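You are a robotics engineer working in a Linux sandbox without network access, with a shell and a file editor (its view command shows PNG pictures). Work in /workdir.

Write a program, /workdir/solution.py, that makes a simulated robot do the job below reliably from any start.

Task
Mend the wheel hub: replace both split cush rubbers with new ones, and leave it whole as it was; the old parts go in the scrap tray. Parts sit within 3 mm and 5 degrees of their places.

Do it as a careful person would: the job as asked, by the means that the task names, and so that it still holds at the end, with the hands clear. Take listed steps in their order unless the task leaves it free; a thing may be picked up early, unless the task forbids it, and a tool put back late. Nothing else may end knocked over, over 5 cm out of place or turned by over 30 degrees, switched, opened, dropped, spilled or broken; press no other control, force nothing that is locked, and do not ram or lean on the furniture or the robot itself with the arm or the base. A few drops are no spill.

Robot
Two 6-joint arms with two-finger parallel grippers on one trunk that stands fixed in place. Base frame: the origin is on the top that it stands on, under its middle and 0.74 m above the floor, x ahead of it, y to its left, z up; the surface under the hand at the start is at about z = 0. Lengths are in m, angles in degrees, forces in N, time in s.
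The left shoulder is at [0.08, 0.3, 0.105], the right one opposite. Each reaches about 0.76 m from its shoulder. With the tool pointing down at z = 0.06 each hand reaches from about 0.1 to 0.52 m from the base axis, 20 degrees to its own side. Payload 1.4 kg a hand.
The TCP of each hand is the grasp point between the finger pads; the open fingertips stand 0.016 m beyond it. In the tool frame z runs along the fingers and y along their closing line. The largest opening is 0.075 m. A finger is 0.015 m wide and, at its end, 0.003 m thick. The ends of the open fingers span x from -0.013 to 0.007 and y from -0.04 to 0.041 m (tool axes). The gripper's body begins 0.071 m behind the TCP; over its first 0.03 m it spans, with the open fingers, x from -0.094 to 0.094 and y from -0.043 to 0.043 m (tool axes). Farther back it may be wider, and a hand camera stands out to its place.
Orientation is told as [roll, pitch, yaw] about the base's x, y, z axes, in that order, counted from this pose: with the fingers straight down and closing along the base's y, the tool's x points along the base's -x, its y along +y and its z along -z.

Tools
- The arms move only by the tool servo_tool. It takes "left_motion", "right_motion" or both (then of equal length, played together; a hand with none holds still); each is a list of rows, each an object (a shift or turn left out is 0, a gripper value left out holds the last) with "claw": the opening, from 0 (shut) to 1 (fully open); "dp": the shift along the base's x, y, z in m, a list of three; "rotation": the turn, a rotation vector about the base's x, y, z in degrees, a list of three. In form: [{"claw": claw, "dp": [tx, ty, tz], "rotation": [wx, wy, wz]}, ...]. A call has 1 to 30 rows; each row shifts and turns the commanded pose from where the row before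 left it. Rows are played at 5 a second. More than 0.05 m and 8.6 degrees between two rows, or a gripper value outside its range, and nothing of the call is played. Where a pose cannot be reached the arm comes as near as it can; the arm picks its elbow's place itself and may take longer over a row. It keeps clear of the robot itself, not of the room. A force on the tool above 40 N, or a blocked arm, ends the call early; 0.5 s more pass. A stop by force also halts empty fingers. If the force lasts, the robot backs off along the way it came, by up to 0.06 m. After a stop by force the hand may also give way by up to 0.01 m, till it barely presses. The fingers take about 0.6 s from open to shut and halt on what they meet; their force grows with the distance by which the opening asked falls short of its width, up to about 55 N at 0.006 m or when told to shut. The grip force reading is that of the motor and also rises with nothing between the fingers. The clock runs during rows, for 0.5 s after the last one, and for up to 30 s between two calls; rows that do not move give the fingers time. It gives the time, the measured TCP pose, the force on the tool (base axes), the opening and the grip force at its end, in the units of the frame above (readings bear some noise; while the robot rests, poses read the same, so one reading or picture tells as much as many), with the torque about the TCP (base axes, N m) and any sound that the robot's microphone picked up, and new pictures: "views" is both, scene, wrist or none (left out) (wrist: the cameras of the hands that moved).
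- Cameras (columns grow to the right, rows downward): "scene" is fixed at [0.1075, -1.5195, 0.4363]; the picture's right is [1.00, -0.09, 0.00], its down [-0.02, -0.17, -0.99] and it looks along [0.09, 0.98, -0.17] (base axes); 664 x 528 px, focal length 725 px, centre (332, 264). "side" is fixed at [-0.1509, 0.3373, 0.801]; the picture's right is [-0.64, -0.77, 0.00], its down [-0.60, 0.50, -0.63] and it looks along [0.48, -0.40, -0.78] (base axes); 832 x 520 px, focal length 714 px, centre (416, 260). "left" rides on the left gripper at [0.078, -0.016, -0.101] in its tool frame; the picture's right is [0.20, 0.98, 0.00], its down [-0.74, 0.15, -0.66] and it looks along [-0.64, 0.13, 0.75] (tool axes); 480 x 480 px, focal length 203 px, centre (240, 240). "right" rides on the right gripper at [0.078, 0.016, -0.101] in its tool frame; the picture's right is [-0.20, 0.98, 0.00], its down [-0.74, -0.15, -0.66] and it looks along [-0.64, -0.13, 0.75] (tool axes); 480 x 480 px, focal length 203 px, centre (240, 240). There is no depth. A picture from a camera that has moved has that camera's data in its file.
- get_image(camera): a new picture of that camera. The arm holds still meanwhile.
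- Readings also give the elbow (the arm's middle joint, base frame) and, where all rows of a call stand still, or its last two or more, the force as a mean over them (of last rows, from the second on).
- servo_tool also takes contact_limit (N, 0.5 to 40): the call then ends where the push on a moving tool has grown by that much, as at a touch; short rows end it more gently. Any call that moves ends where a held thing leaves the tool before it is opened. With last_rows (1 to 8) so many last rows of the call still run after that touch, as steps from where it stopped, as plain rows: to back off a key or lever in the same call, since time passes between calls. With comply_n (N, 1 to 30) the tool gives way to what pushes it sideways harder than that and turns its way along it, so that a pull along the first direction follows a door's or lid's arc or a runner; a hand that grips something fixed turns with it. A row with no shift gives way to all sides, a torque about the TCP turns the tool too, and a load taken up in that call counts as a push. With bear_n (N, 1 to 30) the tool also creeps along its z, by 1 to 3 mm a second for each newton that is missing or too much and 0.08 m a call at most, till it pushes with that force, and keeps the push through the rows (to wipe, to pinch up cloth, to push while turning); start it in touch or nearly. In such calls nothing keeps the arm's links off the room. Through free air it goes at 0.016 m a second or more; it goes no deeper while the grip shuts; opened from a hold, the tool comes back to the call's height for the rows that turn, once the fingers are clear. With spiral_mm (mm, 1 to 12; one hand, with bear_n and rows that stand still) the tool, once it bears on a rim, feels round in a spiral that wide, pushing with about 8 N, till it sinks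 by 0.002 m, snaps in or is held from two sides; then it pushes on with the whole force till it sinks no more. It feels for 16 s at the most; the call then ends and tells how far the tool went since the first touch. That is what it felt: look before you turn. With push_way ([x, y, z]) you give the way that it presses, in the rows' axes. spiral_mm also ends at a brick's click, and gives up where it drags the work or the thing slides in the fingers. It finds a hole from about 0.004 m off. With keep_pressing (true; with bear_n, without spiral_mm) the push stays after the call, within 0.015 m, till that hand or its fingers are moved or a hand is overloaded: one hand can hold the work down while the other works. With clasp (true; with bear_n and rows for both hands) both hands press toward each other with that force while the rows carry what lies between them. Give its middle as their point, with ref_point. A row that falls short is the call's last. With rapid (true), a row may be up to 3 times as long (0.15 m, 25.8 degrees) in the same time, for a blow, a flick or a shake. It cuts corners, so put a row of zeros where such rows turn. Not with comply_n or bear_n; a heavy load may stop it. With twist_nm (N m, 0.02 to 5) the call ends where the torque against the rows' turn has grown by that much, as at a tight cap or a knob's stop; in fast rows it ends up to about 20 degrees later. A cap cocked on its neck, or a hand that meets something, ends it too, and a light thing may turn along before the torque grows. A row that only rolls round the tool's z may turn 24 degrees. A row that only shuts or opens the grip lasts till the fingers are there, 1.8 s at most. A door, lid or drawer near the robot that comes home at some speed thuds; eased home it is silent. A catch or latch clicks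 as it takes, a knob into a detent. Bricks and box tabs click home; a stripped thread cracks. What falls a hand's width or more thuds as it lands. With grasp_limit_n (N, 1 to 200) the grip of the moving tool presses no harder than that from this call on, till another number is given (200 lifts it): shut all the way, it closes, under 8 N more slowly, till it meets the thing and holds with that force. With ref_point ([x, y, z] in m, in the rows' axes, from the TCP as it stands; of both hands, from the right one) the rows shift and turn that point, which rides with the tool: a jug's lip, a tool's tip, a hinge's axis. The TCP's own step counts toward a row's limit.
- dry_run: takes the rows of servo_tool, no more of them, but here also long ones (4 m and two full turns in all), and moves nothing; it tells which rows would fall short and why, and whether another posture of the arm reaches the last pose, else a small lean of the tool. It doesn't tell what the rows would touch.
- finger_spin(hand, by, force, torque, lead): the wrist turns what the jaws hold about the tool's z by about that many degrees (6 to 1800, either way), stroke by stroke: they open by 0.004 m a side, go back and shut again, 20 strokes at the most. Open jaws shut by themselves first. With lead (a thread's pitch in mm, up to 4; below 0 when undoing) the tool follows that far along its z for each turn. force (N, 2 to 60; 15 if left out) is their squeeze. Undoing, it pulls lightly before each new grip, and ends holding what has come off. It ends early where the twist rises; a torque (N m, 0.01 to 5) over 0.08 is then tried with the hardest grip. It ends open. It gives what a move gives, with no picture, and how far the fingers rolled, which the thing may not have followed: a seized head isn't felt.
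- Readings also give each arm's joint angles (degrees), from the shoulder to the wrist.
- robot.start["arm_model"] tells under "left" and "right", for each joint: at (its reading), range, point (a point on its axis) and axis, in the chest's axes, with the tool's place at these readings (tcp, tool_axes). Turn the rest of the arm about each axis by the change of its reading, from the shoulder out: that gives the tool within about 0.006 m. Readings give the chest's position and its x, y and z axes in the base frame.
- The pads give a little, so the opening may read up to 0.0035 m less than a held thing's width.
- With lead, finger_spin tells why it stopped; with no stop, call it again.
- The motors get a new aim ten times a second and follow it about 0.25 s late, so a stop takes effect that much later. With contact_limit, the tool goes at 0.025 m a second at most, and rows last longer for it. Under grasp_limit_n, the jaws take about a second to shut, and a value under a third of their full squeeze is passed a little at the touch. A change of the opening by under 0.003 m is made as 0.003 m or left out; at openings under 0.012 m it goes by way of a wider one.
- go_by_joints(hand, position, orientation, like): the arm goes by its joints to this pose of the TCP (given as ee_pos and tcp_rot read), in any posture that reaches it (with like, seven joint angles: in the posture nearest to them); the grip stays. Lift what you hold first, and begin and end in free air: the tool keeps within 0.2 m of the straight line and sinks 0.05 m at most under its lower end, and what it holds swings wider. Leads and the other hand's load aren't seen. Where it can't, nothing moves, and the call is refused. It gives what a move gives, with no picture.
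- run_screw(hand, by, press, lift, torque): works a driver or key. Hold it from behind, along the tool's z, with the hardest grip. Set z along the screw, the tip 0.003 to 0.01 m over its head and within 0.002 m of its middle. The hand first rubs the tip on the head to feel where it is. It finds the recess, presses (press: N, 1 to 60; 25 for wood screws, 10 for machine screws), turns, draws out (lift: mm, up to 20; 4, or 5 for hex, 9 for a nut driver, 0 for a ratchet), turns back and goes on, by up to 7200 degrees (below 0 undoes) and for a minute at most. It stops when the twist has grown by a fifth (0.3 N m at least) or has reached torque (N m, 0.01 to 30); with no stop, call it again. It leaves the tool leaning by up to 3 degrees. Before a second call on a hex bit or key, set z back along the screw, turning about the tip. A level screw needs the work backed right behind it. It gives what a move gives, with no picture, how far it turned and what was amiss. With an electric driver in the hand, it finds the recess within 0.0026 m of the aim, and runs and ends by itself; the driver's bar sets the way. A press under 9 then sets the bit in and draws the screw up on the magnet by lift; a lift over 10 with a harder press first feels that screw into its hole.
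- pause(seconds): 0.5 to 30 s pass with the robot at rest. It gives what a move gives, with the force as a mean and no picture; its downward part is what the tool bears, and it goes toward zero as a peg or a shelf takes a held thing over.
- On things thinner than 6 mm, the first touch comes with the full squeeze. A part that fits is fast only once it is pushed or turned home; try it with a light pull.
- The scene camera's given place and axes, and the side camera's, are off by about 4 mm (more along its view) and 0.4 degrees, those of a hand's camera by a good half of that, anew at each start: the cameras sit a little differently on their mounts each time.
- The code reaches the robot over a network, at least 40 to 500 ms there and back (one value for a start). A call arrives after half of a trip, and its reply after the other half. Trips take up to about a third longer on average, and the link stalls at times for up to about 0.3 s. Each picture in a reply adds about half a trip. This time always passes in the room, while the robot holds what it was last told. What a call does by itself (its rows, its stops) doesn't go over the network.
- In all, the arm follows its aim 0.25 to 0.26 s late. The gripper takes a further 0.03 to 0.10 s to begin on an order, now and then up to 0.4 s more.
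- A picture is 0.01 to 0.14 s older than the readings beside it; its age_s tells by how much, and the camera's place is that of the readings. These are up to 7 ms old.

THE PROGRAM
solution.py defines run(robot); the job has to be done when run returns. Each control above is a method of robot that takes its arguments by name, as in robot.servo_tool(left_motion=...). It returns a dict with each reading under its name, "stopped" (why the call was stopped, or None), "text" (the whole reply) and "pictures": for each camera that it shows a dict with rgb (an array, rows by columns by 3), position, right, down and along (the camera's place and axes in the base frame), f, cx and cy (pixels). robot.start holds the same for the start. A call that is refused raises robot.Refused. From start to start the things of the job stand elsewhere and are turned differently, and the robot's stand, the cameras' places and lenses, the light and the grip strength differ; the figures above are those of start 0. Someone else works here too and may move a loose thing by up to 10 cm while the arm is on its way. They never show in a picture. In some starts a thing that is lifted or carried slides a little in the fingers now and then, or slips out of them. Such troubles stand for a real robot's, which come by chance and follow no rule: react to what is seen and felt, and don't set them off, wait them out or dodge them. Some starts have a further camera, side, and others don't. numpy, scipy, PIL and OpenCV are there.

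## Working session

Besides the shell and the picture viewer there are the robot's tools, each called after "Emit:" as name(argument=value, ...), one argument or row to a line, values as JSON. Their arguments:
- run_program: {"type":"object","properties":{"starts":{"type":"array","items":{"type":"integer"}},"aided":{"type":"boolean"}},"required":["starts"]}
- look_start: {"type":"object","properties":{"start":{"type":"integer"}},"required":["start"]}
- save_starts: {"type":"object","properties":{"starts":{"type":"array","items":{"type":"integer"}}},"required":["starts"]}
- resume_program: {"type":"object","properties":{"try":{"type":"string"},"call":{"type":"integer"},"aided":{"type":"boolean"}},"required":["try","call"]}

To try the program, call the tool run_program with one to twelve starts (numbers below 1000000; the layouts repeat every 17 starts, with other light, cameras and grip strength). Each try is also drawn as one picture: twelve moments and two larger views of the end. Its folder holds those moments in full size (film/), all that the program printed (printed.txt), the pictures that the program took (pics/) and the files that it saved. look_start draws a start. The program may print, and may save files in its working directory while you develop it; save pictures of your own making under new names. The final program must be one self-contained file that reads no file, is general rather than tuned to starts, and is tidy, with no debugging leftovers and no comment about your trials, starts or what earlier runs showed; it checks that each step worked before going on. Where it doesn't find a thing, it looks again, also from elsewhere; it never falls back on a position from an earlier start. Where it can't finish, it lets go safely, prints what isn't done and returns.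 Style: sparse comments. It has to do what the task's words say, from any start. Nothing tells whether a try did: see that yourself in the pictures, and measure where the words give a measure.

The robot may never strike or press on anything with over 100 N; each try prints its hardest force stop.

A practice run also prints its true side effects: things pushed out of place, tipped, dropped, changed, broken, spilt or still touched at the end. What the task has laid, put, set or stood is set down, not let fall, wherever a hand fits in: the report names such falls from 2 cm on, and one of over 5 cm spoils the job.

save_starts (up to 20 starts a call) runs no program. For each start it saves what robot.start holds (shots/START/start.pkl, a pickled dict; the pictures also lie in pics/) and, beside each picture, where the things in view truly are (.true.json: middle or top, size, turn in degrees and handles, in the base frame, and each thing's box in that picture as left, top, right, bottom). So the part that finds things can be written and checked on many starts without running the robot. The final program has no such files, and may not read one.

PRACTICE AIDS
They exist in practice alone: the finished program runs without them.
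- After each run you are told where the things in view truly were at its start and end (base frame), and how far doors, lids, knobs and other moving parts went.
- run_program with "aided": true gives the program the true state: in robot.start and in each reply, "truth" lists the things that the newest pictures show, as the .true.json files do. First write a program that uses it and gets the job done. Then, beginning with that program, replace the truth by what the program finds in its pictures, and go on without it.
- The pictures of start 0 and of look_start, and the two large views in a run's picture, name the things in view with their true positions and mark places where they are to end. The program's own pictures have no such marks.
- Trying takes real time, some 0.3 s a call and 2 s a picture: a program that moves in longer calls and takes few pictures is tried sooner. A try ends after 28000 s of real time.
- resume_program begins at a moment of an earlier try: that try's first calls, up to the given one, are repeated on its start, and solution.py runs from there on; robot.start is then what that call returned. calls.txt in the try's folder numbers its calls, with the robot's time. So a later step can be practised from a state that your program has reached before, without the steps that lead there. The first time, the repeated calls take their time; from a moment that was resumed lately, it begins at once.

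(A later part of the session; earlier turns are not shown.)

View /workdir/v/seq_a.png

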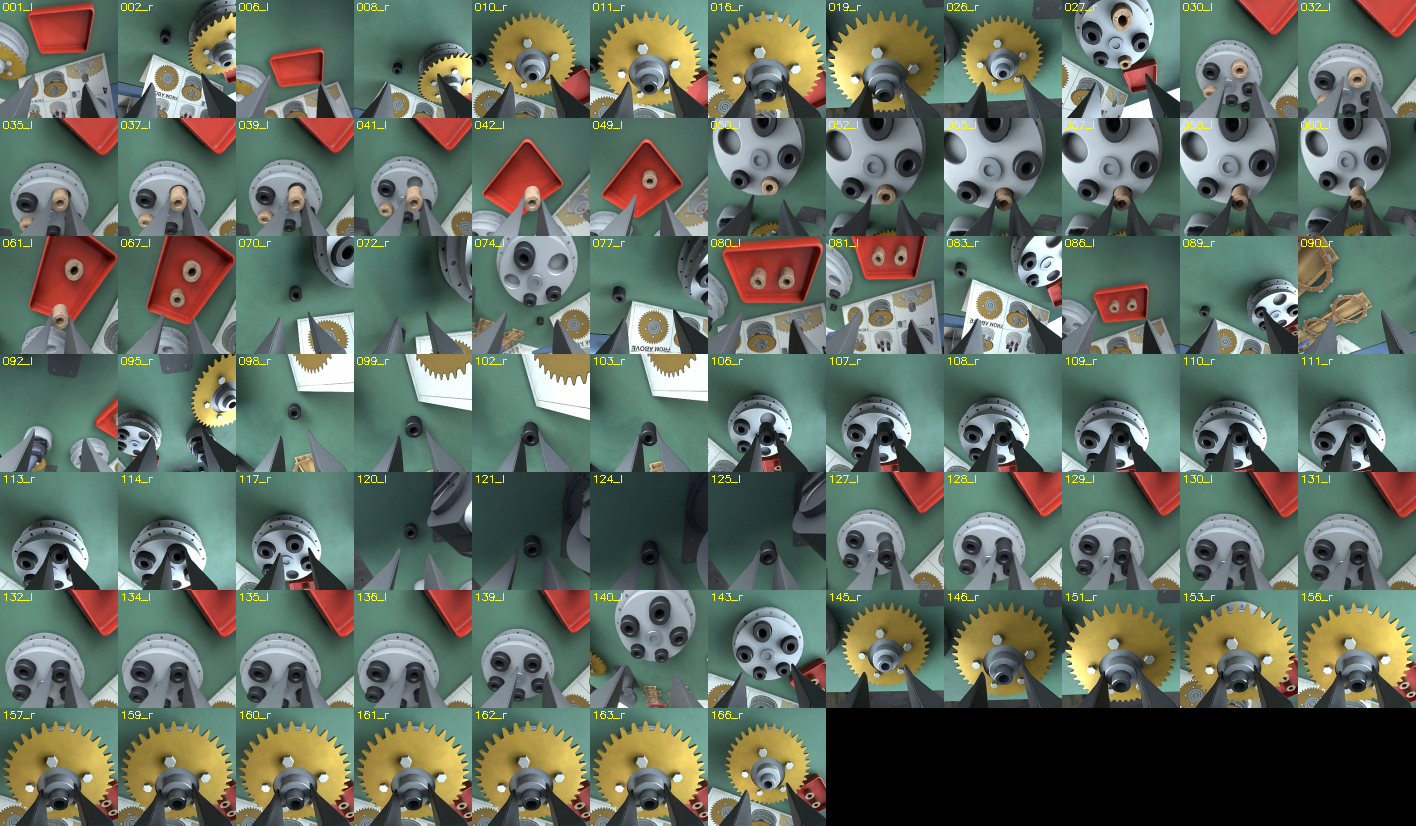

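View /workdir/v/seq_b.png

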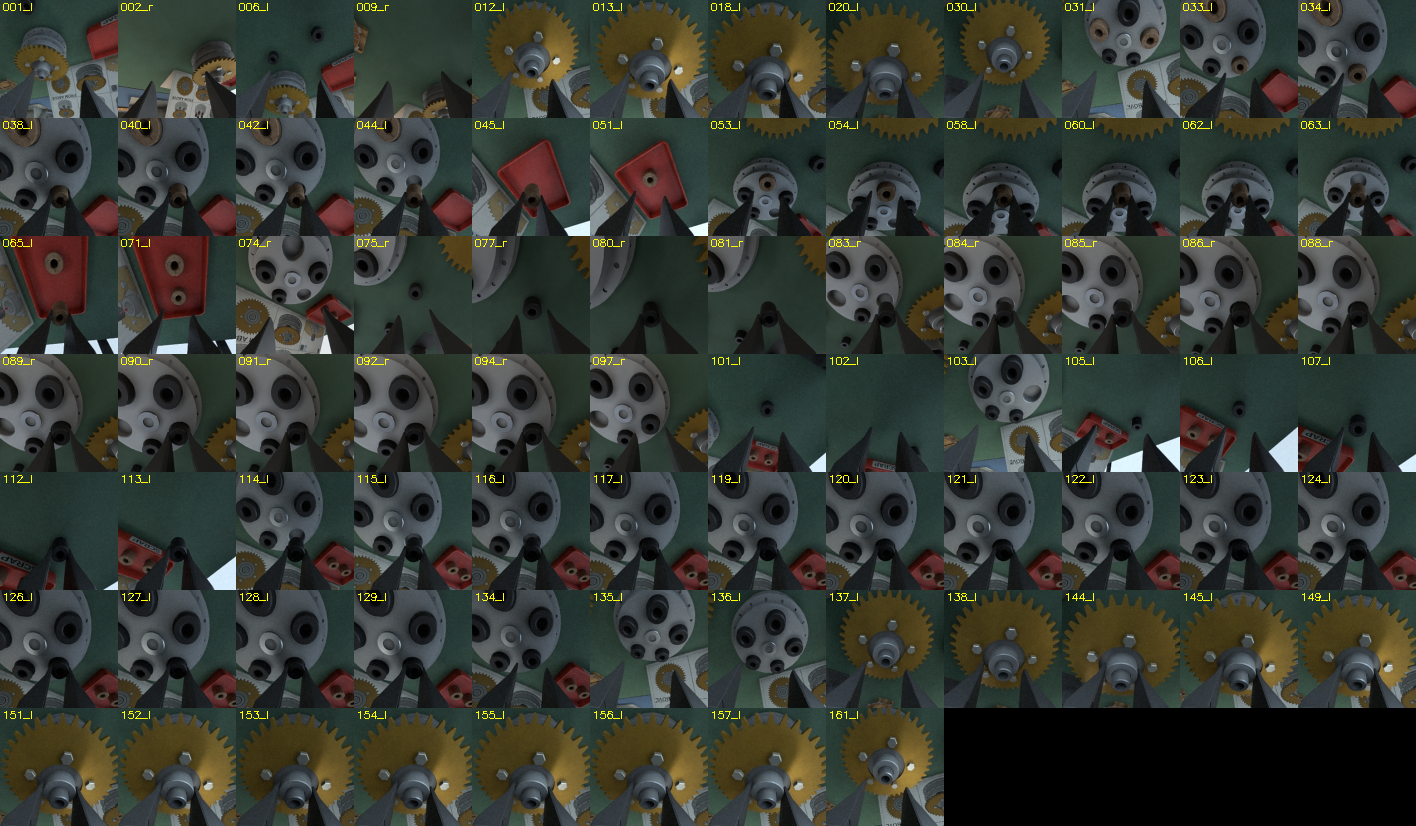

